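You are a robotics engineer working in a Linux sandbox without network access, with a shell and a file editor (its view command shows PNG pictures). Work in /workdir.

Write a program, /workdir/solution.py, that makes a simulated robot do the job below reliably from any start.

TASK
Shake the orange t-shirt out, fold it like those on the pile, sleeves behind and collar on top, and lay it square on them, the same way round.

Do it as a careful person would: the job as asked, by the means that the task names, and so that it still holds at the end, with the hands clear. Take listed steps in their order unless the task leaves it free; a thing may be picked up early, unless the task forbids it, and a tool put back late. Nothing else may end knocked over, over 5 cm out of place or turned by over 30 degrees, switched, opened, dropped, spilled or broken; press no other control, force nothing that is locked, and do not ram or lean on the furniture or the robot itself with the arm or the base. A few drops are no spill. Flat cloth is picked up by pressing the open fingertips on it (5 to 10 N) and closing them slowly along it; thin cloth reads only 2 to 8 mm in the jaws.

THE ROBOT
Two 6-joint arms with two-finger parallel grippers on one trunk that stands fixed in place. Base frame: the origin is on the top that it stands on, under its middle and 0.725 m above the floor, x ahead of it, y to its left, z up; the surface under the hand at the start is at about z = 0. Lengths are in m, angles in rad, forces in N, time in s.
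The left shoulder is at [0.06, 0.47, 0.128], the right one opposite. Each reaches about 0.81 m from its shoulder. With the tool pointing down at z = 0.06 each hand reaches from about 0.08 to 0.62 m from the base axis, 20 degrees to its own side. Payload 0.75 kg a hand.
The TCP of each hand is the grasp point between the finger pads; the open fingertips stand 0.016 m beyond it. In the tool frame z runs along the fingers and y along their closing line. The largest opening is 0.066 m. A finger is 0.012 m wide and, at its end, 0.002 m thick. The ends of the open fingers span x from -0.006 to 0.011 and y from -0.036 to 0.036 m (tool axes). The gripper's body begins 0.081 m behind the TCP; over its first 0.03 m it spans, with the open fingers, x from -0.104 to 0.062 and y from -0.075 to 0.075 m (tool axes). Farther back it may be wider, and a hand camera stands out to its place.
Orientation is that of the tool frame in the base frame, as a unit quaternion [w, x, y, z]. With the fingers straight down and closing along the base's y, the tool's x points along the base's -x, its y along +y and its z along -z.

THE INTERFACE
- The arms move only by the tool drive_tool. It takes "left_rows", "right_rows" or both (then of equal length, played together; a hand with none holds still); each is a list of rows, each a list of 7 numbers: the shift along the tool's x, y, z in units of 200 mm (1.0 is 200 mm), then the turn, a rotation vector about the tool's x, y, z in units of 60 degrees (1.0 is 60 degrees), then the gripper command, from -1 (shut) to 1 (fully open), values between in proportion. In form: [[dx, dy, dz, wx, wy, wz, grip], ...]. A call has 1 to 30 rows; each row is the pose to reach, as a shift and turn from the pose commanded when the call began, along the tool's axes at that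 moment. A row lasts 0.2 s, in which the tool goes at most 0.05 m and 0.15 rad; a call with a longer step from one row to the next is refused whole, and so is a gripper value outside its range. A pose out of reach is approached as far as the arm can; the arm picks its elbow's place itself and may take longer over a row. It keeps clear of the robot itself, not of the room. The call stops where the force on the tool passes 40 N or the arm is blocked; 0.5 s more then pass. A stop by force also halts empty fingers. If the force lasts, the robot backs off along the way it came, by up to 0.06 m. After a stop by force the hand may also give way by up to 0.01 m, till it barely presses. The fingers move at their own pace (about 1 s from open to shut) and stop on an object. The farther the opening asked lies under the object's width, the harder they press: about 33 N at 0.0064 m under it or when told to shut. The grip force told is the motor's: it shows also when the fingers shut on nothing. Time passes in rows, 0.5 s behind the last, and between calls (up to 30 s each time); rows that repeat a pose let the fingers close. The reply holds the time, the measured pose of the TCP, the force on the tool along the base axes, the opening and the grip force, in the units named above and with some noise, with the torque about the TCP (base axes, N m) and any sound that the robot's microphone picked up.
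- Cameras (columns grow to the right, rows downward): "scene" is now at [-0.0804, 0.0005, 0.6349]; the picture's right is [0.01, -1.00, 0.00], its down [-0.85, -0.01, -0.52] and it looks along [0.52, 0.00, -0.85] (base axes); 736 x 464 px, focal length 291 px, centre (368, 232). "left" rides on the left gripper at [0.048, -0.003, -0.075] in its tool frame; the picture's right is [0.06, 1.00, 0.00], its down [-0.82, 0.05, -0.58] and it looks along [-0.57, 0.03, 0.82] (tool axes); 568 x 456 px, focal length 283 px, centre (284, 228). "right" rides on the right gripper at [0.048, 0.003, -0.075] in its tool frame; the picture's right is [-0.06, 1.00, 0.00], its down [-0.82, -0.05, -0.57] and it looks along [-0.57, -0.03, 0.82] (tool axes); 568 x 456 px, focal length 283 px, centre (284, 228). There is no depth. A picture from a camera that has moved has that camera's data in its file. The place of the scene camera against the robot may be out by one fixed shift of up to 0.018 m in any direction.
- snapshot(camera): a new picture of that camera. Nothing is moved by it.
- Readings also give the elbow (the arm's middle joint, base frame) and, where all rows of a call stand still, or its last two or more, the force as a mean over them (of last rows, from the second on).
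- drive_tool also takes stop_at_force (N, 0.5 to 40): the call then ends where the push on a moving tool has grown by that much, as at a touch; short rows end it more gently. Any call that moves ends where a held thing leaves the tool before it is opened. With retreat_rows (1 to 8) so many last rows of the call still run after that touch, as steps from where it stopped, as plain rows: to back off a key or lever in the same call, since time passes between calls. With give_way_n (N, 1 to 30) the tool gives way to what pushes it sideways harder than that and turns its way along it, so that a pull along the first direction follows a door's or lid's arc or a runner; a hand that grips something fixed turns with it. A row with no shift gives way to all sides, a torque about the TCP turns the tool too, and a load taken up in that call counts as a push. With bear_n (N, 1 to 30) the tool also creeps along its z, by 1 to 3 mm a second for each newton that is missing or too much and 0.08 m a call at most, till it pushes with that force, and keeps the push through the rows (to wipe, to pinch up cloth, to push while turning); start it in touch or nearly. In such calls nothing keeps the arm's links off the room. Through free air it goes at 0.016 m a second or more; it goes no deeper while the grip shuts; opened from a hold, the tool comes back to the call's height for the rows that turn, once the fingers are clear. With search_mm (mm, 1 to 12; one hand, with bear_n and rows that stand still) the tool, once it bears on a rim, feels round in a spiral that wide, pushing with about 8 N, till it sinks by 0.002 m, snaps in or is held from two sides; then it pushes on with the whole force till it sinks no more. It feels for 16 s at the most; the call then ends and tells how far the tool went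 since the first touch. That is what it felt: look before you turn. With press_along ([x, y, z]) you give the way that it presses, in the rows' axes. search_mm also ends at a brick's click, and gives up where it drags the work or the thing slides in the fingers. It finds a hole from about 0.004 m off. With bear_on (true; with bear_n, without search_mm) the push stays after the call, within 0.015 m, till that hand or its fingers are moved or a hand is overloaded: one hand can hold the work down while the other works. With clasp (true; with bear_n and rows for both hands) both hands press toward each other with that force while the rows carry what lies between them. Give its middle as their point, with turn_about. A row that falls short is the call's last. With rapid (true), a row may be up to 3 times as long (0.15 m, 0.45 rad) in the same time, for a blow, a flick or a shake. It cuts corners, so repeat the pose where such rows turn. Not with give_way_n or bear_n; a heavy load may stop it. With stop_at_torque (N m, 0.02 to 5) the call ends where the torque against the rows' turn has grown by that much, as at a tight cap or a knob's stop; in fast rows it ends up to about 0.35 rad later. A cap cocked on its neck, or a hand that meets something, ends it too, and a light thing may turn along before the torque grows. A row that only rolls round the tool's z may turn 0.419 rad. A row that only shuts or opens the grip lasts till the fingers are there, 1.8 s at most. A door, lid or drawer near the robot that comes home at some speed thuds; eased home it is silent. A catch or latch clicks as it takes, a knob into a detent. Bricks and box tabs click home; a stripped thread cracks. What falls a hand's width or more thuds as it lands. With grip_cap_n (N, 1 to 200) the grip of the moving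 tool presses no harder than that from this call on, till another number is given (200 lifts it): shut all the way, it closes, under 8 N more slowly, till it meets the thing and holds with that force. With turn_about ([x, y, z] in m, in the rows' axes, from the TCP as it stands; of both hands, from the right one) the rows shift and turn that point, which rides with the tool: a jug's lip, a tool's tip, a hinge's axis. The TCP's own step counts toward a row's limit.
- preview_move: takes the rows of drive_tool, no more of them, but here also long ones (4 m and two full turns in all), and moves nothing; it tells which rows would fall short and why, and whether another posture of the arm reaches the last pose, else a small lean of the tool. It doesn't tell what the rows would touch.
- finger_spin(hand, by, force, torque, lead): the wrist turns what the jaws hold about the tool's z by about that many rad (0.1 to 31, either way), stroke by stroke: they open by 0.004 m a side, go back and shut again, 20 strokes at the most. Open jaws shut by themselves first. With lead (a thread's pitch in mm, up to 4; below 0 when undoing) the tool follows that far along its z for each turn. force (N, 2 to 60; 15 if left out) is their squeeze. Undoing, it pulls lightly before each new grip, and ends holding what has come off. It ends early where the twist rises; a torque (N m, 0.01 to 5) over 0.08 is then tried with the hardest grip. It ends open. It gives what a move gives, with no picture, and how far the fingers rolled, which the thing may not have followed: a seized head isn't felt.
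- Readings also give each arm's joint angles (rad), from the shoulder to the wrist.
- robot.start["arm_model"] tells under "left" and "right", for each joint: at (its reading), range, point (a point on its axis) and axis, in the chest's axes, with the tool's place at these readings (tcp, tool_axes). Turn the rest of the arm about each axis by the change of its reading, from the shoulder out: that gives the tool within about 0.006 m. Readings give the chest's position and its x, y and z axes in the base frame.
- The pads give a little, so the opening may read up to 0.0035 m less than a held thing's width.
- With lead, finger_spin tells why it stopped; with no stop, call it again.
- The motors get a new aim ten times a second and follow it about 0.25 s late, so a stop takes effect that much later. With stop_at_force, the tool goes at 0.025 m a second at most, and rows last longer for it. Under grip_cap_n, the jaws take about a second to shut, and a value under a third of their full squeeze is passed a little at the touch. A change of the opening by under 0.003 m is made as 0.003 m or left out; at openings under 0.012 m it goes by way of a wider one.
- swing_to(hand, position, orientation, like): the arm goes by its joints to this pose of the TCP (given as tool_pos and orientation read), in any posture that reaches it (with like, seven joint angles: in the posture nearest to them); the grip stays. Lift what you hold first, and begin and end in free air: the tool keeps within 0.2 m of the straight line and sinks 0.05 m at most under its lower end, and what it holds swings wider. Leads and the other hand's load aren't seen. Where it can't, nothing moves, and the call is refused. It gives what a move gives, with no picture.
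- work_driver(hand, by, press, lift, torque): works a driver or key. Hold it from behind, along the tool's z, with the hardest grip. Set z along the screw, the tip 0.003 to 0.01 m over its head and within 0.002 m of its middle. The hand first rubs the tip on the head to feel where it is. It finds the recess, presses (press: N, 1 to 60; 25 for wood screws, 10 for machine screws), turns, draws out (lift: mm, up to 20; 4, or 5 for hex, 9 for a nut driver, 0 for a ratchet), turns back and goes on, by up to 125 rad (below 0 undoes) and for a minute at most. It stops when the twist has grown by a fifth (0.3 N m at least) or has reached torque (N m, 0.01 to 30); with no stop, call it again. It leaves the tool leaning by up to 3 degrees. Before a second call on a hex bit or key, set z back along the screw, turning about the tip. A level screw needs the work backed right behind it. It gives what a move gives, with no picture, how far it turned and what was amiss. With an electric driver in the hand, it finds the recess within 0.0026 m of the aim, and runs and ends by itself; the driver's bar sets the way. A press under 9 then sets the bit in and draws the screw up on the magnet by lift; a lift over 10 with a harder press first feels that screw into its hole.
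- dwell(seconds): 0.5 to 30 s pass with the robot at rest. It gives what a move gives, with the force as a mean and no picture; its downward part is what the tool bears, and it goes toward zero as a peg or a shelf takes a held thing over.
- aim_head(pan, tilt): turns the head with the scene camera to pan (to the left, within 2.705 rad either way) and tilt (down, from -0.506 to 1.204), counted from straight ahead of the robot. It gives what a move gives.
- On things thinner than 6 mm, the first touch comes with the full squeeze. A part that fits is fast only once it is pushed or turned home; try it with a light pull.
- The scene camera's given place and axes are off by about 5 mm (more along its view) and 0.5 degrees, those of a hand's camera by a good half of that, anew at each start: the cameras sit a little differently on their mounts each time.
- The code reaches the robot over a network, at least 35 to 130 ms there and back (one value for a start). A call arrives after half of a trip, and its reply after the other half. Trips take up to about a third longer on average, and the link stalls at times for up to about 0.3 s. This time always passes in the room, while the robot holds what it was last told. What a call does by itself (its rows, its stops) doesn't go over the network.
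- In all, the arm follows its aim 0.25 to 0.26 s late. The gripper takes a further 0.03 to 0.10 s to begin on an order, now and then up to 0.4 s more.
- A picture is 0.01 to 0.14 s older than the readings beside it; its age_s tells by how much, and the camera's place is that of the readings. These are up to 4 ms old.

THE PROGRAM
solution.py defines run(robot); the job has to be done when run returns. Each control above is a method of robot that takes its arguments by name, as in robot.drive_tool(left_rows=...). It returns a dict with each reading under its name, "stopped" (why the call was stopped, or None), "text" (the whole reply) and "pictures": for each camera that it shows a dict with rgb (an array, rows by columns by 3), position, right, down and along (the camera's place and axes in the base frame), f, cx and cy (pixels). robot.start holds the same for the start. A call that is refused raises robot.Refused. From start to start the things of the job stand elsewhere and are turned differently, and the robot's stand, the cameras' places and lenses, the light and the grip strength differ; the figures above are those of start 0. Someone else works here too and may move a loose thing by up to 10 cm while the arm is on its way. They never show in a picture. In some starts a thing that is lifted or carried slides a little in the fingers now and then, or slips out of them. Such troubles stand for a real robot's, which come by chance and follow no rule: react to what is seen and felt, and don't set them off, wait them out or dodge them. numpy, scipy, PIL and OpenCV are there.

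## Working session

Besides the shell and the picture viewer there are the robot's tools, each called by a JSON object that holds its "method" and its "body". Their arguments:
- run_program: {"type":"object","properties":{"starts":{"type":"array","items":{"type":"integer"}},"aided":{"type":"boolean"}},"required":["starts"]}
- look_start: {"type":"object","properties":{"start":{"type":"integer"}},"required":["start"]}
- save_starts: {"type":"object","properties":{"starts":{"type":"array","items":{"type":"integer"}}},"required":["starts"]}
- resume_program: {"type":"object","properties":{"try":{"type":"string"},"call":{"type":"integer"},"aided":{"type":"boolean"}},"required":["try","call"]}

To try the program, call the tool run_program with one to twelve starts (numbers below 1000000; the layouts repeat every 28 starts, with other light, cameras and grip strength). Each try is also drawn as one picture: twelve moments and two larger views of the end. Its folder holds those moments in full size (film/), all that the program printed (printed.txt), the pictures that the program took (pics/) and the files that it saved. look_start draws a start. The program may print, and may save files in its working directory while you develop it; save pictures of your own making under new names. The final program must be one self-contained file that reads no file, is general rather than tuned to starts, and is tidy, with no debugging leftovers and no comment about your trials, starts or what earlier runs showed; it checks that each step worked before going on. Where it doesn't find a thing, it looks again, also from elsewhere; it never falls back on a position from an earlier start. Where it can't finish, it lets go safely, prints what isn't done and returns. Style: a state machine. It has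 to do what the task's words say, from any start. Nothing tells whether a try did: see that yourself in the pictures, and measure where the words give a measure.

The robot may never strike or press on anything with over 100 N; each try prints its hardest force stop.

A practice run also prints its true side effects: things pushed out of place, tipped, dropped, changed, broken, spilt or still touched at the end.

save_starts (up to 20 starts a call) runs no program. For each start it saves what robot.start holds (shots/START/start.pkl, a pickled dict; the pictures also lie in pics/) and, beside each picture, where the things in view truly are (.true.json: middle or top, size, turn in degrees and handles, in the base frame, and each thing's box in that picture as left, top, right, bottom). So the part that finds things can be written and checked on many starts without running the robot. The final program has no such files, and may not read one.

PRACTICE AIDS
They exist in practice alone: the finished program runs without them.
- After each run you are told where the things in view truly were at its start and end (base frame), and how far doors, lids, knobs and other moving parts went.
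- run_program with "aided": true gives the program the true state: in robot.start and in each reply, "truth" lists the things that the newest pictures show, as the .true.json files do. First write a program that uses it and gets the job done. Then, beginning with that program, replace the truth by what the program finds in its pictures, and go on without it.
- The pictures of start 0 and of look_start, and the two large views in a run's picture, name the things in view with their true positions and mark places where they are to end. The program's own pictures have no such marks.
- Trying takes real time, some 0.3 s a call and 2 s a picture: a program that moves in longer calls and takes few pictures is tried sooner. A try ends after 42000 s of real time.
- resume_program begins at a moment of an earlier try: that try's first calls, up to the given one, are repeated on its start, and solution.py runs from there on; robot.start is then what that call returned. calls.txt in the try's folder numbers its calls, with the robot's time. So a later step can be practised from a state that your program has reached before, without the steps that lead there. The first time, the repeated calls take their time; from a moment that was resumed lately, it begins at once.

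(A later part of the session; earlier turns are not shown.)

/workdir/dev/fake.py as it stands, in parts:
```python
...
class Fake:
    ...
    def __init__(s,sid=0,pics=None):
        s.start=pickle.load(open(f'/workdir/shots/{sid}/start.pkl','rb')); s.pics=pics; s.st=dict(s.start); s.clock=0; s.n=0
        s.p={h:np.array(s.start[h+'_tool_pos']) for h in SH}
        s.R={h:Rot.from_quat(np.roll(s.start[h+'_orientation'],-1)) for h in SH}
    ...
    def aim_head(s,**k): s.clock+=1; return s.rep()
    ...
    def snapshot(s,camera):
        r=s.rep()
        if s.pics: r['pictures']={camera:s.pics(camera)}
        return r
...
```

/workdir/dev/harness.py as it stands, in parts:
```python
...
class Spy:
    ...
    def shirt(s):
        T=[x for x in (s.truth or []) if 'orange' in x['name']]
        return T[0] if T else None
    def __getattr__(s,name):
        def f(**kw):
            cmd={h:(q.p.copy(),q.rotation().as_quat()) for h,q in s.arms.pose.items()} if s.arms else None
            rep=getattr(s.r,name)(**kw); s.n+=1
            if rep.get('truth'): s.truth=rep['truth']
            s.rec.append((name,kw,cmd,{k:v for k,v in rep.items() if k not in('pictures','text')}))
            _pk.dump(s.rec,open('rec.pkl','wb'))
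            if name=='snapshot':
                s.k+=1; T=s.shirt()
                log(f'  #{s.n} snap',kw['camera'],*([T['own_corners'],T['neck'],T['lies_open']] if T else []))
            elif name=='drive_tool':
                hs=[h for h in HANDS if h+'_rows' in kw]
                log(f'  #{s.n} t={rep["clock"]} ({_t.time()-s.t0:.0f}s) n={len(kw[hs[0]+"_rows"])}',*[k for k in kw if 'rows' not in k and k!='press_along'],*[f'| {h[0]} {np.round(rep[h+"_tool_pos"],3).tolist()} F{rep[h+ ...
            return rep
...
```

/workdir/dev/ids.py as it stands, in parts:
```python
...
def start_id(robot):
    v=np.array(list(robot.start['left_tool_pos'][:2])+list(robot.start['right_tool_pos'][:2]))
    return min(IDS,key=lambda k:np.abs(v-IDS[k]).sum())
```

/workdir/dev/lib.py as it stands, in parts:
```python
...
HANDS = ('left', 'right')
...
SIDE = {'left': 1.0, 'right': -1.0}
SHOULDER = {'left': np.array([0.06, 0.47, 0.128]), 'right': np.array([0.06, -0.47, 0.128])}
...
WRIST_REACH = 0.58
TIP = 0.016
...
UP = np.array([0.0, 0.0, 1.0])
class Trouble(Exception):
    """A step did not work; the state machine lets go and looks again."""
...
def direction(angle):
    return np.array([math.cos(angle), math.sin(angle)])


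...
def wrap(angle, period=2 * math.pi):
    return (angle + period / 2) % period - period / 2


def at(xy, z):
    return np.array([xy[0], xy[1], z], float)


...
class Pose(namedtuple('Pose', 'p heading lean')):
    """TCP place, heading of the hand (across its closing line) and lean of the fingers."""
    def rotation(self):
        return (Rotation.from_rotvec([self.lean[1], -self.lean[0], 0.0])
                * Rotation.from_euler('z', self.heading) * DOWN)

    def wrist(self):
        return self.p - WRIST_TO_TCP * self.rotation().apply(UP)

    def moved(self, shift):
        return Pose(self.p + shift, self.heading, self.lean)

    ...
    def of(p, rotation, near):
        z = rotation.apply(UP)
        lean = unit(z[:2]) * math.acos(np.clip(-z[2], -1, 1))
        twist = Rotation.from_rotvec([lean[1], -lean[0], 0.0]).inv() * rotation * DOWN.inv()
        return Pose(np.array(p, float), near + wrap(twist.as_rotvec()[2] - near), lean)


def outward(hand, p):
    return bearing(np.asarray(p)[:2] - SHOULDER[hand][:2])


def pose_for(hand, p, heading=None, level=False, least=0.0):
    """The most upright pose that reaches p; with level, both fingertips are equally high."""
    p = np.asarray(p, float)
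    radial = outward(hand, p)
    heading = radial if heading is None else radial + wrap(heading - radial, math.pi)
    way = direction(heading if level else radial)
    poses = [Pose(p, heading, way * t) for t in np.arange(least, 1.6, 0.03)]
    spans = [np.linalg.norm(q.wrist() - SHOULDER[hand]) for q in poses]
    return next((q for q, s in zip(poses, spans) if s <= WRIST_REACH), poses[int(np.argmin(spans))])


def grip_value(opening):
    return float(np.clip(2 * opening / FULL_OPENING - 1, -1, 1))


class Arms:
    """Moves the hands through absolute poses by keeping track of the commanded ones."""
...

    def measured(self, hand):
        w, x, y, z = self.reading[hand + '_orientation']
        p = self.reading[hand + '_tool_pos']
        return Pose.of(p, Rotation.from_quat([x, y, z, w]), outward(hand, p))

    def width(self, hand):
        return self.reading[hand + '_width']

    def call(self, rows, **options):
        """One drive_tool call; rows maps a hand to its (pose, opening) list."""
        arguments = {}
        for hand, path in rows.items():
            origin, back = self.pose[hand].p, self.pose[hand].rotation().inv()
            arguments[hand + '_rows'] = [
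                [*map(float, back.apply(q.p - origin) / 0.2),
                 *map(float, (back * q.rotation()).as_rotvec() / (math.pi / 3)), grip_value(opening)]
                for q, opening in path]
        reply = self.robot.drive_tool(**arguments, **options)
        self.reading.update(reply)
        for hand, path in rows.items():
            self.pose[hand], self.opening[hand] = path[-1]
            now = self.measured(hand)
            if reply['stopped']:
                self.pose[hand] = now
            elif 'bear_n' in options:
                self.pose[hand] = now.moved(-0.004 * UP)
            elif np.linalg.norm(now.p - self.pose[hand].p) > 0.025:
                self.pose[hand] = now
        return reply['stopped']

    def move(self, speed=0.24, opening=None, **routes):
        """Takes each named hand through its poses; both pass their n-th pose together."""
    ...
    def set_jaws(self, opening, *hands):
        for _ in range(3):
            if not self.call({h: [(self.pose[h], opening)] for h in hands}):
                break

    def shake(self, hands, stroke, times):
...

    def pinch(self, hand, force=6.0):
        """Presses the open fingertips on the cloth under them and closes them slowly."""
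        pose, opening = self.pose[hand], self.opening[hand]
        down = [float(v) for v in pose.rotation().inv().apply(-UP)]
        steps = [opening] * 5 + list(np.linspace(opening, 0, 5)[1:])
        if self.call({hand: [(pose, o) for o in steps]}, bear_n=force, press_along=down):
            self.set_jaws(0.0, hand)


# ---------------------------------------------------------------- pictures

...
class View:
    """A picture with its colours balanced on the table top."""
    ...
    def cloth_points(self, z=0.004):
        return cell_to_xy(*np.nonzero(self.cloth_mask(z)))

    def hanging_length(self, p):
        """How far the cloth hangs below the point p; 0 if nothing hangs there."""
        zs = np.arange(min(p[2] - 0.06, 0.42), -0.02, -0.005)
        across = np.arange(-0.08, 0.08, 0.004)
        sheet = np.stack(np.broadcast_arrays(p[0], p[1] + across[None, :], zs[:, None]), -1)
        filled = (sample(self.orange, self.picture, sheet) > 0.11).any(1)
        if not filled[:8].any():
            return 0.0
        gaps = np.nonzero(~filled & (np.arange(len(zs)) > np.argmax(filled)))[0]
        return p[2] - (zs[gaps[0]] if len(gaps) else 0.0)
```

```bash
cd /workdir/dev; python3 - <<'E'
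s=open('lib.py').read()
old=s[s.index("def pose_for"):s.index("def grip_value")]
new='''def nearest_heading(hand, p, line):
    """The heading along a line that asks the least turn of the wrist."""
    return outward(hand, p) + wrap(line - outward(hand, p), math.pi)


def pose_for(hand, p, heading=None, level=False, least=0.0):
    """The most upright pose that reaches p; with level, both fingertips are equally high."""
    p = np.asarray(p, float)
    radial = outward(hand, p)
    heading = radial if heading is None else heading
    way = direction(nearest_heading(hand, p, heading) if level else radial)
    poses = [Pose(p, heading, way * t) for t in np.arange(least, 1.6, 0.03)]
    spans = [np.linalg.norm(q.wrist() - SHOULDER[hand]) for q in poses]
    return next((q for q, s in zip(poses, spans) if s <= WRIST_REACH), poses[int(np.argmin(spans))])


'''
s=s.replace(old,new)
old=s[s.index("    def pinch"):s.index("# ---------------------------------------------------------------- pictures")]
new='''    def pinch(self, hands, force=6.0):
        """Presses the open fingertips on the cloth under them and closes them slowly."""
        opening = self.opening[hands[0]]
        down = [float(v) for v in self.pose[hands[0]].rotation().inv().apply(-UP)]
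        steps = [opening] * 5 + list(np.linspace(opening, 0, 5)[1:])
        if self.call({h: [(self.pose[h], o) for o in steps] for h in hands}, bear_n=force, press_along=down):
            self.set_jaws(0.0, *hands)


'''
s=s.replace(old,new)
s=s.replace("self.pose[hand] = now.moved(-0.004 * UP)","self.pose[hand] = Pose(now.p - 0.004 * UP, *self.pose[hand][1:])")
s=s.replace("""    def measured(self, hand):
        w, x, y, z = self.reading[hand + '_orientation']
        p = self.reading[hand + '_tool_pos']
        return Pose.of(p, Rotation.from_quat([x, y, z, w]), outward(hand, p))""","""    def measured(self, hand):
        w, x, y, z = self.reading[hand + '_orientation']
        p = self.reading[hand + '_tool_pos']
        return Pose.of(p, Rotation.from_quat([x, y, z, w]), outward(hand, p))""")
open('lib.py','w').write(s)
E
cat > e6.py <<'E'

R=math.radians
class Frame(namedtuple('Frame','origin yaw')):
    def xy(self,t,s): return self.origin+t*direction(self.yaw-math.pi/2)+s*direction(self.yaw)
    def local(self,p): d=np.asarray(p)[...,:2]-self.origin; return np.stack([d@direction(self.yaw-math.pi/2),d@direction(self.yaw)],-1)
def fit(pat,pts):
    a=np.array(pat); b=np.array(pts)[:,:2]; ac=a-a.mean(0); bc=b-b.mean(0)
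    th=math.atan2((ac[:,0]*bc[:,1]-ac[:,1]*bc[:,0]).sum(),(ac*bc).sum())
    F=Frame(np.zeros(2),th+math.pi/2); F=Frame(b.mean(0)-F.xy(*a.mean(0)),F.yaw)
    log('FIT',F.origin,math.degrees(F.yaw),F.local(b).round(3).tolist()); return F
def run(robot):
    sid=start_id(robot); robot=Spy(robot); A=Arms(robot); robot.arms=A
    try: body(robot,A,sid)
    except Trouble as e: log('TROUBLE',e); print('trouble',e); robot.snapshot(camera='scene')
def body(robot,A,sid):
    def look(tag=''): log('LOOK',tag); return View(robot.snapshot(camera='scene')['pictures']['scene'])
    def park(h): return pose_for(h,[0.24,SIDE[h]*0.38,0.22])
    def corners(): return np.array(robot.shirt()['own_corners'])
    def approach(goals,opening=0.04,least=0.0):
        q={h:pose_for(h,at(xy,TIP+0.009),hd,level=True,least=least) for h,(xy,hd) in goals.items()}
        A.move(speed=0.5,opening={h:opening for h in q},**{h:([A.pose[h].moved(0.07*UP)] if A.pose[h].p[2]<0.09 else [A.pose[h]])+[p.moved(0.06*UP)] for h,p in q.items()})
        A.move(speed=0.2,**q)
    def take(goals,together=False,**k):
        approach(goals,**k)
        if together:
            try: A.pinch(list(goals))
            except robot.Refused as e: log('REFUSED',e); together=False
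        if not together:
            for h in goals: A.pinch([h])
        for h in goals:
            log('PINCH',h,goals[h][0],A.width(h),'lean',np.linalg.norm(A.pose[h].lean))
            if A.width(h)<0.001: raise Trouble('empty')
    def tip(v,origin,way):
        P=v.cloth_points(); s=(P-origin)@way; t=P[np.argmax(s)]
        return P[np.linalg.norm(P-t,axis=1)<0.03].mean(0)
    def lay(h,H,more):
        s=SIDE[h]
        v=look(); L=v.hanging_length(A.measured(h).p); log('LENGTH',L)
        if L==0: raise Trouble('nothing hangs')
        zend=max(0.06,L-0.22-more)
        A.move(speed=0.3,**{h:[pose_for(h,[0.22,-s*0.06,min(H,L+0.03)]),pose_for(h,[0.22,s*0.27,zend])]})
        v=look()
        return tip(v,np.zeros(2),np.array([0,-s])),L
    def route(*poses): return {h:[q[h] for q in poses] for h in poses[0]}
    def pair(l,r,hl,hr,least=0.0): return dict(left=pose_for('left',l,hl,least=least),right=pose_for('right',r,hr,least=least))
    def away(*hs,opening=0.035,up=0.08):
        A.set_jaws(opening,*hs)
        A.move(speed=0.5,**{h:[A.pose[h].moved(up*UP),park(h)] for h in hs})
    rep=robot.aim_head(pan=0.1,tilt=1.08); A.reading.update(rep)
    v=look('start'); P=v.cloth_points(0.04); c=P.mean(0)
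    pile=[t for t in rep['truth']+robot.start['truth'] if 'teal' in t['name']][0]
    A.move(speed=0.55,opening={'left':0.042},left=pose_for('left',at(c,0.13)),right=park('right'))
    A.move(left=pose_for('left',at(c,0.058))); A.set_jaws(0,'left'); log('HEAP',A.width('left'))
    A.move(speed=0.45,left=[pose_for('left',at(c,0.22)),pose_for('left',[0.22,-0.04,0.42])])
    A.shake(['left'],-0.12*UP,2)
    t,L=lay('left',0.42,0)
    take({'right':(t,None)})
    A.set_jaws(0.04,'left')
    A.move(speed=0.45,left=[A.pose['left'].moved(0.1*UP),park('left')],right=[A.pose['right'].moved(0.1*UP),pose_for('right',[0.22,0.04,0.58])])
    A.shake(['right'],-0.12*UP,2)
    t,L=lay('right',0.58,0)
    take({'left':(t,None)})
    hl,hr=R(-90),R(90)
    A.move(speed=0.4,**pair([0.30,0.315,0.40],[0.30,-0.145,0.40],hl,hr,0.6))
    A.shake(HANDS,-0.12*UP,2)
    look('hang2')
    C=corners(); tl=int(np.argmin(np.linalg.norm(C-A.pose['left'].p,axis=1))); tr=int(np.argmin(np.linalg.norm(C-A.pose['right'].p,axis=1))); log('HELD',tl,tr)
    if tr!=3: raise Trouble('other hold')
    if tl!=2:
        A.move(speed=0.3,**route(pair([0.376,0.35,0.36],[0.44,-0.1,0.36],hl,hr,0.6),pair([0.157,0.29,0.13],[0.17,-0.13,0.13],hl,hr,0.4),pair([0.17,0.3,0.04],[0.14,-0.13,0.04],hl,hr,0.3)))
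        away('left')
        look('H'); C=corners()
        take({'left':(C[2,:2]+[-0.008,-0.006],R(-75))})
        A.move(speed=0.4,**route({h:A.pose[h].moved(0.12*UP) for h in HANDS},pair([0.36,0.18,0.42],[0.36,-0.28,0.42],hl,hr,0.6)))
        A.shake(HANDS,-0.10*UP,2)
        look('hangT')
    A.move(speed=0.3,**route(pair([0.42,0.18,0.36],[0.42,-0.28,0.36],hl,hr,0.5),pair([0.12,0.18,0.10],[0.12,-0.28,0.10],hl,hr,0.0)))
    A.set_jaws(0.04,'right')
    A.move(speed=0.5,right=pose_for('right',[0.2,-0.28,0.22]))
    look('T'); C=corners(); ka=int(np.argmax(C[:2,1]))
    take({'right':(C[ka,:2]+[-0.008,-0.008],None)})
    # side hold
    yaw=R(86); F=Frame(0.195*direction(yaw-math.pi/2)+0.245*direction(yaw),yaw)
    rho=R([5,12,19][sid%3]); d=direction(yaw-math.pi/2-rho)
    G=dict(left=F.xy(-0.238,-0.122),right=F.xy(-0.133,-0.415))
    hl=R(-70); hr=[R(-30),R(60)][sid//6]
    def rolled(h,drag,least=0.0):
        hs=dict(left=h,right=max(0,h-(G['right']-G['left'])@d))
        return pair(*[at(G[k]+d*(hs[k]+drag),hs[k]*0.97+0.028) for k in HANDS],hl,hr,least)
    A.move(speed=0.4,**route({h:A.pose[h].moved(0.12*UP) for h in HANDS},rolled(0.54,-0.22,0.5)))
    A.shake(HANDS,-0.10*UP,3)
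    look('hangS')
    A.move(speed=0.3,**rolled(0.51,0.0,0.5))
    A.move(speed=0.24,**route(rolled(0.47,0.03,0.5),rolled(0.25,0.025,0.2),rolled(0.08,0.012),rolled(0,0)))
    look('flat'); C=corners(); N=robot.shirt()['neck']
    pat=[(0.14,-0.425),(0.245,-0.12),(0,-0.015)]
    F=fit(pat,[C[1-ka],C[3],N])
    half=[0.094,0.084][sid//2%2]
    def fold(side):
        g={h:F.local(A.measured(h).p) for h in HANDS}; log('FOLD',g)
        rows=[]
        for ang in (40,75,110,145,180):
            q={}
            for h in HANDS:
                r=side*g[h][0]-half; k=math.sin(R(ang))
                t=side*(half+r*math.cos(R(ang))+0.004*ang/180)
                q[h]=pose_for(h,at(F.xy(t,g[h][1]),0.033+0.7*r*k),A.pose[h].heading)
            rows.append(q)
        A.move(speed=0.2,**route(*rows))
        look('folding')
        away(*HANDS,opening=0.03)
    fold(-1)
    look('near'); C=corners(); N=robot.shirt()['neck']
    F=fit(pat,[C[1-ka],C[3],N])
    take(dict(left=(F.xy(0.235,-0.125),F.yaw-math.pi),right=(F.xy(0.133,-0.41),F.yaw)),together=sid%2==0)
    fold(1)
    look('far'); robot.snapshot(camera='left')
    var=sid%4; inset=[0.03,0.025,0.03,0.04][var]; w=half-0.017
    P=Frame(np.array(pile['centre'][:2]),R(pile['yaw']-90))
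    if var in (1,3):
        approach({'right':(F.xy(0,-0.385),F.yaw)})
        q=A.pose['right']; sh=-0.14*direction(F.yaw)
        A.call({'right':[(q,0.04)]*4+[(q.moved(at(sh*i/7,0)),0.04) for i in range(1,8)]},bear_n=4)
        A.move(speed=0.5,right=[A.pose['right'].moved(0.08*UP),park('right')])
        look('slid'); N2=robot.shirt()['neck']; F=Frame(F.origin+np.subtract(N2,N)[:2],F.yaw); log('SLID',np.subtract(N2,N))
    if var==2:
        goals=dict(left=(F.xy(w-0.005,-0.41),None),right=(F.xy(-w+0.005,-0.41),None))
        take(goals,least=0.35)
        rows=[]
        for s,z in ((-0.37,0.10),(-0.25,0.175),(-0.12,0.13),(-0.03,0.04)):
            rows.append(pair(at(F.xy(w-0.005,s),z),at(F.xy(-w+0.005,s),z),None,None,0.5))
        A.move(**route(*rows))
        A.set_jaws(0.03,*HANDS)
        A.move(speed=0.4,**{h:A.pose[h].moved(0.08*UP) for h in HANDS})
        A.move(speed=0.5,left=park('left'),right=[pose_for('right',[0.22,0.0,0.16]),park('right')])
        look('half')
    if var in (0,2): hl,hr=F.yaw-math.pi,F.yaw-R(12)
    else: hl,hr=F.yaw-R(90),F.yaw-R(90)
    ql=F.xy(-w,-inset); qr=F.xy(w,-inset)
    if var in (0,2):
        take({'right':(qr,hr)}); take({'left':(ql,hl)},least=0.3)
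    else:
        hl+=math.pi; hl-=2*math.pi
        def lv(h,xy,hd,ln):
            return Pose(at(xy,TIP+0.009),hd,direction(F.yaw-math.pi/2)*ln)
        q=dict(left=lv('left',ql,hl+math.pi,0.35),right=lv('right',qr,hr+math.pi,-0.35))
        q=dict(left=Pose(q['left'].p,hr,0.0*direction(hr)),right=Pose(q['right'].p,hr+math.pi,0.0*direction(hr)))
        q['left']=q['left']._replace(lean=0.3*direction(hr)); q['right']=q['right']._replace(lean=-0.1*direction(hr))
        A.move(speed=0.5,opening={h:0.04 for h in q},**{h:p.moved(0.06*UP) for h,p in q.items()})
        A.move(speed=0.2,**q)
        for h in HANDS: A.pinch([h]); log('PINCH',h,A.width(h))
        hl,hr=q['left'].heading,q['right'].heading
    look('shoulders')
    turn=P.yaw-F.yaw
    def over(s,z,least=0.4): return pair(at(P.xy(-w,s),z),at(P.xy(w,s),z),hl+turn,hr+turn,least)
    def above(s,z): return pair(at(F.xy(-w,s),z),at(F.xy(w,s),z),hl,hr,0.4)
    top=0.042; end=-0.11+inset
    if var==2:
        A.move(**route(above(-0.06,0.10),above(-0.15,0.22),above(-0.18,0.28),over(0.12,0.27)))
        look('hangP')
        A.move(speed=0.16,**route(over(0.125,top+0.20),over(0.0,top+0.11),over(end,top+0.04)))
    else:
        Lh=0.43-inset
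        A.move(**route(above(-0.06,0.10),above(-0.22,0.30),above(-0.33,0.48),over(-0.11,top+Lh+0.03)))
        look('hangP')
        A.move(speed=0.16,**route(over(-0.095,top+Lh),over(0.02,top+Lh-0.10),over(0.105,top+Lh-0.195)))
        look('laid')
        A.move(speed=0.16,**route(over(0.05,top+0.175),over(-0.03,top+0.11),over(end,top+0.04)))
    look('placed')
    away(*HANDS,opening=0.03)
    look('end')
E
(cat lib.py harness.py ids.py e6.py) > ../solution.py
cat > dry.py <<'E'
import os; os.chdir('/tmp')
import sys; sys.path.insert(0,'/workdir/dev')
from fake import *
exec(open('/workdir/solution.py').read())
for sid in map(int,sys.argv[1:]):
    print('=====',sid)
    Ls=iter([0.39,0.55]*5); View.hanging_length=lambda s,p: next(Ls)
    pts=iter([np.array([[.15,.13]]),np.array([[.2,.1]]),np.array([[.2,-.02]])]*5)
    View.cloth_points=lambda s,z=0: next(pts)
    f=Fake(sid); pic=f.start['pictures']['scene']; f.pics=lambda c: pic
    yaw=R(86); F=Frame(0.195*direction(yaw-math.pi/2)+0.245*direction(yaw),yaw)
    flat=([at(F.xy(.14,-.425),0),at(F.xy(-.14,-.425),0),at(F.xy(-.245,-.12),0),at(F.xy(.245,-.12),0)],at(F.xy(0,-.015),0))
    TR=dict(hang2=([[.26,.1,.17],[.28,.28,.32],[.3,.25,.14],[.27,-.14,.37]],None),H=([[0,0,0],[0,0,0],[.28,.29,0],[0,0,0]],None),T=([[.35,-.2,0],[.35,.1,0],[0,0,0],[0,0,0]],None),flat=flat,near=flat,slid=(flat[0],flat[1]-[0.01,.14,0]))
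    cur=[None]; _log=log
    def log(*a):
        if a[0]=='LOOK' and a[1]: cur[0]=a[1]; print('      ',a[1],round(f.clock))
    Spy.shirt=lambda s: dict(own_corners=TR.get(cur[0],flat)[0],neck=TR.get(cur[0],flat)[1],lies_open=0)
    f.start['truth']=[dict(name='teal',centre=[[.48,-.131],[.48,-.06],[.445,-.095],[.516,-.095]][sid%4],yaw=136)]
    run(f); log=_log
E
python3 dry.py 0 1 2 11
```

```text
===== 0
       start 1Traceback (most recent call last):
  File "/workdir/dev/dry.py", line 19, in <module>
    run(f); log=_log
    ~~~^^^
  File "<string>", line 287, in run
  File "<string>", line 325, in body
KeyError: 'truth'
```

```bash
cd /workdir/dev; sed -i "s/rep\['truth'\]+robot.start\['truth'\]/rep.get('truth',[])+robot.start['truth']/" e6.py; (cat lib.py harness.py ids.py e6.py) > ../solution.py; python3 dry.py 0 1 2 11
```

```text
===== 0
       start 1
  call 3 {'right wall': -0.027} {'left': [0.15, 0.13, 0.13], 'right': [0.24, -0.38, 0.22]}
  call 15 {'right reach': 0.008} {'left': [0.24, 0.38, 0.22], 'right': [0.22, 0.04, 0.58]}
       hang2 31
       H 37
       hangT 45
       T 49
  call 43 {'right reach': 0.002} {'left': [0.28, 0.08, 0.56], 'right': [0.24, -0.2, 0.43]}
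       hangS 59
  call 46 {'right wall': 0.01} {'left': [0.47, 0.05, 0.53], 'right': [0.43, -0.23, 0.4]}
  call 47 {'right wall': 0.014, 'left post': -0.002} {'left': [-0.03, 0.13, 0.03], 'right': [0.05, -0.17, 0.03]}
       flat 65
  call 49 {'left post': 0.0} {'left': [0.25, 0.11, 0.04], 'right': [0.12, -0.18, 0.04]}
       folding 68
       near 70
       folding 78
       far 80
       shoulders 91
  call 70 {'hands': 0.022, 'left reach': 0.009, 'right wall': 0.003} {'left': [0.35, -0.16, 0.48], 'right': [0.46, -0.26, 0.48]}
       hangP 96
  call 72 {'right wall': 0.0} {'left': [0.5, -0.0, 0.25], 'right': [0.61, -0.11, 0.25]}
       laid 99
  call 74 {'right wall': -0.006} {'left': [0.37, -0.14, 0.09], 'right': [0.48, -0.24, 0.09]}
       placed 102
  call 76 {'right wall': -0.006} {'left': [0.37, -0.14, 0.09], 'right': [0.48, -0.24, 0.09]}
  call 77 {'left reach': 0.006, 'right wall': -0.006} {'left': [0.24, 0.38, 0.22], 'right': [0.24, -0.38, 0.22]}
       end 105
===== 1
       start 1
  call 3 {'right wall': 0.009} {'left': [0.15, 0.13, 0.13], 'right': [0.24, -0.38, 0.22]}
  call 15 {'right reach': 0.008} {'left': [0.24, 0.38, 0.22], 'right': [0.22, 0.04, 0.58]}
       hang2 31
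       H 37
       hangT 45
       T 49
  call 43 {'right reach': 0.002} {'left': [0.27, 0.04, 0.56], 'right': [0.2, -0.22, 0.4]}
       hangS 59
  call 46 {'right wall': 0.015} {'left': [0.46, -0.01, 0.53], 'right': [0.38, -0.27, 0.37]}
  call 47 {'right wall': 0.019, 'left post': -0.002} {'left': [-0.03, 0.13, 0.03], 'right': [0.05, -0.17, 0.03]}
       flat 65
  call 49 {'left post': 0.0} {'left': [0.25, 0.11, 0.04], 'right': [0.12, -0.18, 0.04]}
       folding 68
       near 70
       folding 80
       far 83
       slid 90
  call 69 {'hands': -0.017, 'right reach': 0.005} {'left': [0.12, 0.07, 0.09], 'right': [0.28, 0.06, 0.09]}
  call 70 {'hands': -0.017} {'left': [0.12, 0.07, 0.03], 'right': [0.28, 0.06, 0.03]}
  call 71 {'hands': -0.017} {'left': [0.12, 0.07, 0.02]}
  call 72 {'hands': -0.018} {'right': [0.28, 0.06, 0.02]}
       shoulders 98
  call 74 {'hands': -0.021, 'left reach': -0.008} {'left': [0.35, -0.09, 0.48], 'right': [0.46, -0.19, 0.48]}
       hangP 104
       laid 107
  call 78 {'hands': 0.011} {'left': [0.37, -0.07, 0.09], 'right': [0.48, -0.17, 0.09]}
       placed 109
  call 80 {'hands': 0.012} {'left': [0.37, -0.07, 0.09], 'right': [0.48, -0.17, 0.09]}
  call 81 {'hands': 0.012} {'left': [0.24, 0.38, 0.22], 'right': [0.24, -0.38, 0.22]}
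       end 113
===== 2
       start 1
  call 3 {'right wall': -0.026} {'left': [0.15, 0.13, 0.13], 'right': [0.24, -0.38, 0.22]}
  call 15 {'right reach': 0.008} {'left': [0.24, 0.38, 0.22], 'right': [0.22, 0.04, 0.58]}
       hang2 31
       H 37
       hangT 45
       T 49
  call 43 {'right reach': 0.002} {'left': [0.26, 0.0, 0.56], 'right': [0.17, -0.22, 0.37]}
       hangS 59
  call 46 {'left reach': -0.002} {'left': [0.44, -0.07, 0.53], 'right': [0.34, -0.3, 0.34]}
  call 47 {'left post': -0.003} {'left': [-0.03, 0.13, 0.03], 'right': [0.05, -0.17, 0.03]}
       flat 65
  call 49 {'left post': -0.001} {'left': [0.27, 0.1, 0.04], 'right': [0.14, -0.18, 0.04]}
       folding 68
       near 71
       folding 79
       far 81
  call 63 {'hands': 0.011} {'left': [0.24, -0.18, 0.09], 'right': [0.12, -0.17, 0.09]}
  call 64 {'hands': 0.011} {'left': [0.24, -0.18, 0.03], 'right': [0.12, -0.17, 0.03]}
  call 65 {'hands': 0.011} {'left': [0.24, -0.18, 0.02]}
  call 66 {'hands': 0.013} {'right': [0.12, -0.17, 0.02]}
  call 67 {'hands': -0.002} {'left': [0.27, 0.2, 0.04], 'right': [0.15, 0.21, 0.04]}
  call 68 {'hands': -0.002} {'left': [0.27, 0.2, 0.04], 'right': [0.15, 0.21, 0.04]}
  call 69 {'hands': -0.002} {'left': [0.27, 0.2, 0.12], 'right': [0.15, 0.21, 0.12]}
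  call 70 {'hands': 0.025} {'left': [0.24, 0.38, 0.22], 'right': [0.24, -0.38, 0.22]}
       half 96
       shoulders 106
  call 79 {'hands': 0.013} {'left': [0.48, 0.04, 0.27], 'right': [0.58, -0.06, 0.27]}
       hangP 110
  call 81 {'hands': 0.024} {'left': [0.34, -0.11, 0.09], 'right': [0.44, -0.2, 0.09]}
       placed 113
  call 83 {'hands': 0.024} {'left': [0.34, -0.11, 0.09], 'right': [0.44, -0.2, 0.09]}
  call 84 {'left reach': 0.001, 'hands': 0.024} {'left': [0.24, 0.38, 0.22], 'right': [0.24, -0.38, 0.22]}
       end 116
===== 11
       start 1
  call 3 {'right wall': 0.008} {'left': [0.15, 0.13, 0.13], 'right': [0.24, -0.38, 0.22]}
  call 15 {'right reach': 0.008} {'left': [0.24, 0.38, 0.22], 'right': [0.22, 0.04, 0.58]}
       hang2 31
       H 37
       hangT 45
       T 49
  call 43 {'right reach': 0.002} {'left': [0.26, 0.0, 0.56], 'right': [0.17, -0.22, 0.37]}
       hangS 59
  call 46 {'left reach': -0.002} {'left': [0.44, -0.07, 0.53], 'right': [0.34, -0.3, 0.34]}
  call 47 {'left post': -0.003} {'left': [-0.03, 0.13, 0.03], 'right': [0.05, -0.17, 0.03]}
       flat 65
  call 49 {'left post': -0.001} {'left': [0.27, 0.1, 0.04], 'right': [0.14, -0.18, 0.04]}
       folding 68
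       near 71
       folding 81
       far 84
       slid 91
  call 69 {'hands': -0.035} {'left': [0.13, 0.06, 0.09], 'right': [0.27, 0.05, 0.09]}
  call 70 {'hands': -0.035} {'left': [0.13, 0.06, 0.03], 'right': [0.27, 0.05, 0.03]}
  call 71 {'hands': -0.035} {'left': [0.13, 0.06, 0.02]}
  call 72 {'hands': -0.038} {'right': [0.27, 0.05, 0.02]}
       shoulders 99
  call 74 {'hands': -0.031, 'left reach': -0.009, 'right wall': 0.019} {'left': [0.39, -0.13, 0.47], 'right': [0.49, -0.22, 0.47]}
       hangP 105
  call 76 {'right wall': 0.018} {'left': [0.54, 0.03, 0.24], 'right': [0.64, -0.07, 0.24]}
       laid 108
  call 78 {'right wall': 0.011, 'hands': 0.017} {'left': [0.42, -0.1, 0.09], 'right': [0.52, -0.19, 0.09]}
       placed 110
  call 80 {'hands': 0.017, 'right wall': 0.011} {'left': [0.42, -0.1, 0.09], 'right': [0.52, -0.19, 0.09]}
  call 81 {'left reach': 0.007, 'hands': 0.017, 'right wall': 0.011} {'left': [0.24, 0.38, 0.22], 'right': [0.24, -0.38, 0.22]}
       end 114
```

```bash
cd /workdir/dev; python3 - <<'E'
s=open('e6.py').read()
s=s.replace("d=direction(yaw-math.pi/2-rho)","d=direction(yaw-math.pi/2+rho)").replace("hl=R(-70); hr=","hl=R(-35); hr=")
a=s.index("        hl+=math.pi; hl-=2*math.pi"); b=s.index("        A.move(speed=0.5,opening={h:0.04 for h in q}")
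s=s[:a]+"""        q=dict(left=Pose(at(ql,TIP+0.009),hr-math.pi,0.05*direction(hr)),right=pose_for('right',at(qr,TIP+0.009),hr))
        log('Q',q)
"""+s[b:]
s=s.replace("sh=-0.14*direction(F.yaw)","sh=-0.125*direction(F.yaw)").replace("take(goals,least=0.35)","take(goals,least=0.55)").replace("None,None,0.5))","None,None,0.7))")
s=s.replace("def over(s,z,least=0.4)","def over(s,z,least=0.55)").replace("hl,hr,0.4)\n    top=","hl,hr,0.55)\n    top=")
s=s.replace("take({'left':(ql,hl)},least=0.3)","take({'left':(ql,hl)},least=0.45)")
open('e6.py','w').write(s)
s=open('fake.py').read()
s=s.replace("(.57-(c","(s.wall-(c").replace("s.clock=0;","s.clock=0; s.wall=.62;")
open('fake.py','w').write(s)
s=open('dry.py').read()
s=s.replace("    run(f)","    f.wall=[.62,.57,.57,.62][sid%4]; run(f)").replace("[0.01,.14,0]","[0.01,.125,0]")
open('dry.py','w').write(s)
E
(cat lib.py harness.py ids.py e6.py) > ../solution.py; python3 dry.py 0 1 2 11 | grep call
```

```text
  call 15 {'right reach': 0.008} {'left': [0.24, 0.38, 0.22], 'right': [0.22, 0.04, 0.58]}
  call 43 {'right reach': 0.002} {'left': [0.29, 0.13, 0.56], 'right': [0.29, -0.17, 0.48]}
  call 70 {'left reach': 0.005} {'left': [0.35, -0.16, 0.48], 'right': [0.46, -0.26, 0.48]}
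  call 77 {'left reach': 0.006} {'left': [0.24, 0.38, 0.22], 'right': [0.24, -0.38, 0.22]}
  call 3 {'right wall': 0.009} {'left': [0.15, 0.13, 0.13], 'right': [0.24, -0.38, 0.22]}
  call 15 {'right reach': 0.008} {'left': [0.24, 0.38, 0.22], 'right': [0.22, 0.04, 0.58]}
  call 43 {'right reach': 0.002} {'left': [0.28, 0.17, 0.56], 'right': [0.33, -0.14, 0.52]}
  call 69 {'hands': 0.023} {'left': [0.12, 0.09, 0.09], 'right': [0.28, 0.08, 0.09]}
  call 70 {'hands': 0.023} {'left': [0.12, 0.09, 0.03], 'right': [0.28, 0.08, 0.03]}
  call 71 {'hands': 0.023} {'left': [0.12, 0.09, 0.02]}
  call 72 {'hands': 0.023} {'right': [0.28, 0.08, 0.02]}
  call 74 {'left post': -0.005, 'left reach': 0.001, 'left roll': 0.18, 'right wall': 0.016} {'left': [0.35, -0.09, 0.48], 'right': [0.46, -0.19, 0.48]}
  call 76 {'left roll': -0.14, 'right wall': 0.015} {'left': [0.5, 0.07, 0.26], 'right': [0.61, -0.04, 0.26]}
  call 78 {'left roll': -0.14, 'right wall': 0.011} {'left': [0.37, -0.07, 0.09], 'right': [0.48, -0.17, 0.09]}
  call 80 {'left roll': 0.14, 'right wall': 0.011} {'left': [0.37, -0.07, 0.09], 'right': [0.48, -0.17, 0.09]}
  call 81 {'left roll': 0.14, 'right wall': 0.011} {'left': [0.24, 0.38, 0.22], 'right': [0.24, -0.38, 0.22]}
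  call 3 {'right wall': -0.026} {'left': [0.15, 0.13, 0.13], 'right': [0.24, -0.38, 0.22]}
  call 15 {'right reach': 0.008} {'left': [0.24, 0.38, 0.22], 'right': [0.22, 0.04, 0.58]}
  call 43 {'right reach': 0.002} {'left': [0.27, 0.21, 0.56], 'right': [0.36, -0.09, 0.55]}
  call 63 {'hands': 0.019} {'left': [0.24, -0.18, 0.09], 'right': [0.12, -0.17, 0.09]}
  call 64 {'hands': 0.019, 'right pitch': 0.12} {'left': [0.24, -0.18, 0.03], 'right': [0.12, -0.17, 0.03]}
  call 65 {'hands': 0.019} {'left': [0.24, -0.18, 0.02]}
  call 66 {'right pitch': 0.12} {'right': [0.12, -0.17, 0.02]}
  call 67 {'right pitch': 0.17, 'hands': 0.016, 'left pitch': -0.03} {'left': [0.27, 0.2, 0.04], 'right': [0.15, 0.21, 0.04]}
  call 68 {'left pitch': -0.03, 'hands': 0.016} {'left': [0.27, 0.2, 0.04], 'right': [0.15, 0.21, 0.04]}
  call 69 {'hands': 0.016} {'left': [0.27, 0.2, 0.12], 'right': [0.15, 0.21, 0.12]}
  call 15 {'right reach': 0.008} {'left': [0.24, 0.38, 0.22], 'right': [0.22, 0.04, 0.58]}
  call 43 {'right reach': 0.002} {'left': [0.27, 0.21, 0.56], 'right': [0.36, -0.09, 0.55]}
  call 69 {'hands': 0.004} {'left': [0.13, 0.07, 0.09], 'right': [0.27, 0.06, 0.09]}
  call 70 {'hands': 0.004} {'left': [0.13, 0.07, 0.03], 'right': [0.27, 0.06, 0.03]}
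  call 71 {'hands': 0.004} {'left': [0.13, 0.07, 0.02]}
  call 72 {'hands': 0.005} {'right': [0.27, 0.06, 0.02]}
  call 74 {'hands': 0.008, 'left post': 0.004, 'left reach': 0.0, 'left roll': 0.15} {'left': [0.39, -0.13, 0.47], 'right': [0.49, -0.22, 0.47]}
  call 76 {'left roll': -0.14} {'left': [0.54, 0.03, 0.24], 'right': [0.64, -0.07, 0.24]}
  call 78 {'left roll': -0.14} {'left': [0.42, -0.1, 0.09], 'right': [0.52, -0.19, 0.09]}
  call 80 {'left roll': 0.1} {'left': [0.42, -0.1, 0.09], 'right': [0.52, -0.19, 0.09]}
  call 81 {'left reach': 0.007, 'left roll': 0.1} {'left': [0.24, 0.38, 0.22], 'right': [0.24, -0.38, 0.22]}
```

```bash
cd /workdir/dev; python3 - <<'E'
s=open('e6.py').read()
s=s.replace("take(goals,least=0.55)","take(goals,least=0.42)").replace("None,None,0.7))","None,None,0.42))")
s=s.replace("hl+turn,hr+turn,least)","max(hl+turn,R(-190)),hr+turn,least)")
s=s.replace("def above(s,z): return pair(at(F.xy(-w,s),z),at(F.xy(w,s),z),hl,hr,0.55)","def above(s,z,t=0.0): return pair(at(F.xy(t-w,s),z),at(F.xy(t+w,s),z),hl,hr,min(0.55,2*z))")
s=s.replace("above(-0.06,0.10),above(-0.22,0.30),above(-0.33,0.48)","above(-0.04,0.10),above(-0.10,0.30,0.03),above(-0.17,0.49,0.07)")
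s=s.replace("above(-0.06,0.10),above(-0.15,0.22),above(-0.18,0.28)","above(-0.05,0.10),above(-0.12,0.22,0.02),above(-0.16,0.28,0.06)")
s=s.replace("min(0.55,2*z))","max(min(0.55,2*z),0.4*(var in (0,2))))")
open('e6.py','w').write(s)
E
(cat lib.py harness.py ids.py e6.py) > ../solution.py; python3 dry.py 0 1 2 11 | grep call | grep -v "call \(3\|15\|43\) "
```

```text
  call 70 {'left reach': 0.005} {'left': [0.35, -0.16, 0.48], 'right': [0.46, -0.26, 0.48]}
  call 77 {'left reach': 0.006} {'left': [0.24, 0.38, 0.22], 'right': [0.24, -0.38, 0.22]}
  call 69 {'hands': 0.023} {'left': [0.12, 0.09, 0.09], 'right': [0.28, 0.08, 0.09]}
  call 70 {'hands': 0.023} {'left': [0.12, 0.09, 0.03], 'right': [0.28, 0.08, 0.03]}
  call 71 {'hands': 0.023} {'left': [0.12, 0.09, 0.02]}
  call 72 {'hands': 0.023} {'right': [0.28, 0.08, 0.02]}
  call 74 {'hands': 0.023, 'right wall': 0.016} {'left': [0.35, -0.09, 0.48], 'right': [0.46, -0.19, 0.48]}
  call 76 {'right wall': 0.015} {'left': [0.5, 0.07, 0.26], 'right': [0.61, -0.04, 0.26]}
  call 78 {'right wall': 0.011} {'left': [0.37, -0.07, 0.09], 'right': [0.48, -0.17, 0.09]}
  call 80 {'right wall': 0.011} {'left': [0.37, -0.07, 0.09], 'right': [0.48, -0.17, 0.09]}
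  call 81 {'right wall': 0.011} {'left': [0.24, 0.38, 0.22], 'right': [0.24, -0.38, 0.22]}
  call 63 {'hands': 0.014} {'left': [0.24, -0.18, 0.09], 'right': [0.12, -0.17, 0.09]}
  call 64 {'hands': 0.014} {'left': [0.24, -0.18, 0.03], 'right': [0.12, -0.17, 0.03]}
  call 65 {'hands': 0.014} {'left': [0.24, -0.18, 0.02]}
  call 66 {'hands': 0.017} {'right': [0.12, -0.17, 0.02]}
  call 67 {'hands': -0.01} {'left': [0.27, 0.2, 0.04], 'right': [0.15, 0.21, 0.04]}
  call 68 {'hands': -0.006} {'left': [0.27, 0.2, 0.04], 'right': [0.15, 0.21, 0.04]}
  call 69 {'right reach': 0.01, 'hands': -0.006} {'left': [0.27, 0.2, 0.12], 'right': [0.15, 0.21, 0.12]}
  call 70 {'hands': 0.02} {'left': [0.24, 0.38, 0.22], 'right': [0.24, -0.38, 0.22]}
  call 69 {'hands': 0.004} {'left': [0.13, 0.07, 0.09], 'right': [0.27, 0.06, 0.09]}
  call 70 {'hands': 0.004} {'left': [0.13, 0.07, 0.03], 'right': [0.27, 0.06, 0.03]}
  call 71 {'hands': 0.004} {'left': [0.13, 0.07, 0.02]}
  call 72 {'hands': 0.005} {'right': [0.27, 0.06, 0.02]}
  call 74 {'hands': 0.005} {'left': [0.39, -0.13, 0.47], 'right': [0.49, -0.22, 0.47]}
  call 81 {'left reach': 0.007} {'left': [0.24, 0.38, 0.22], 'right': [0.24, -0.38, 0.22]}
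```

```bash
cd /workdir/dev; sed -i 's/z),None,None,0.42))/z),R(-40),R(100),0.42))/' e6.py; (cat lib.py harness.py ids.py e6.py) > ../solution.py; python3 dry.py 2 | grep call | grep -v "call \(3\|15\|43\) "
```

```text
  call 63 {'hands': 0.014} {'left': [0.24, -0.18, 0.09], 'right': [0.12, -0.17, 0.09]}
  call 64 {'hands': 0.014} {'left': [0.24, -0.18, 0.03], 'right': [0.12, -0.17, 0.03]}
  call 65 {'hands': 0.014} {'left': [0.24, -0.18, 0.02]}
  call 66 {'hands': 0.017} {'right': [0.12, -0.17, 0.02]}
  call 67 {'hands': -0.021} {'left': [0.27, 0.2, 0.04], 'right': [0.15, 0.21, 0.04]}
  call 68 {'hands': -0.017} {'left': [0.27, 0.2, 0.04], 'right': [0.15, 0.21, 0.04]}
  call 69 {'right reach': 0.01, 'hands': -0.017} {'left': [0.27, 0.2, 0.12], 'right': [0.15, 0.21, 0.12]}
  call 70 {'hands': 0.018} {'left': [0.24, 0.38, 0.22], 'right': [0.24, -0.38, 0.22]}
```

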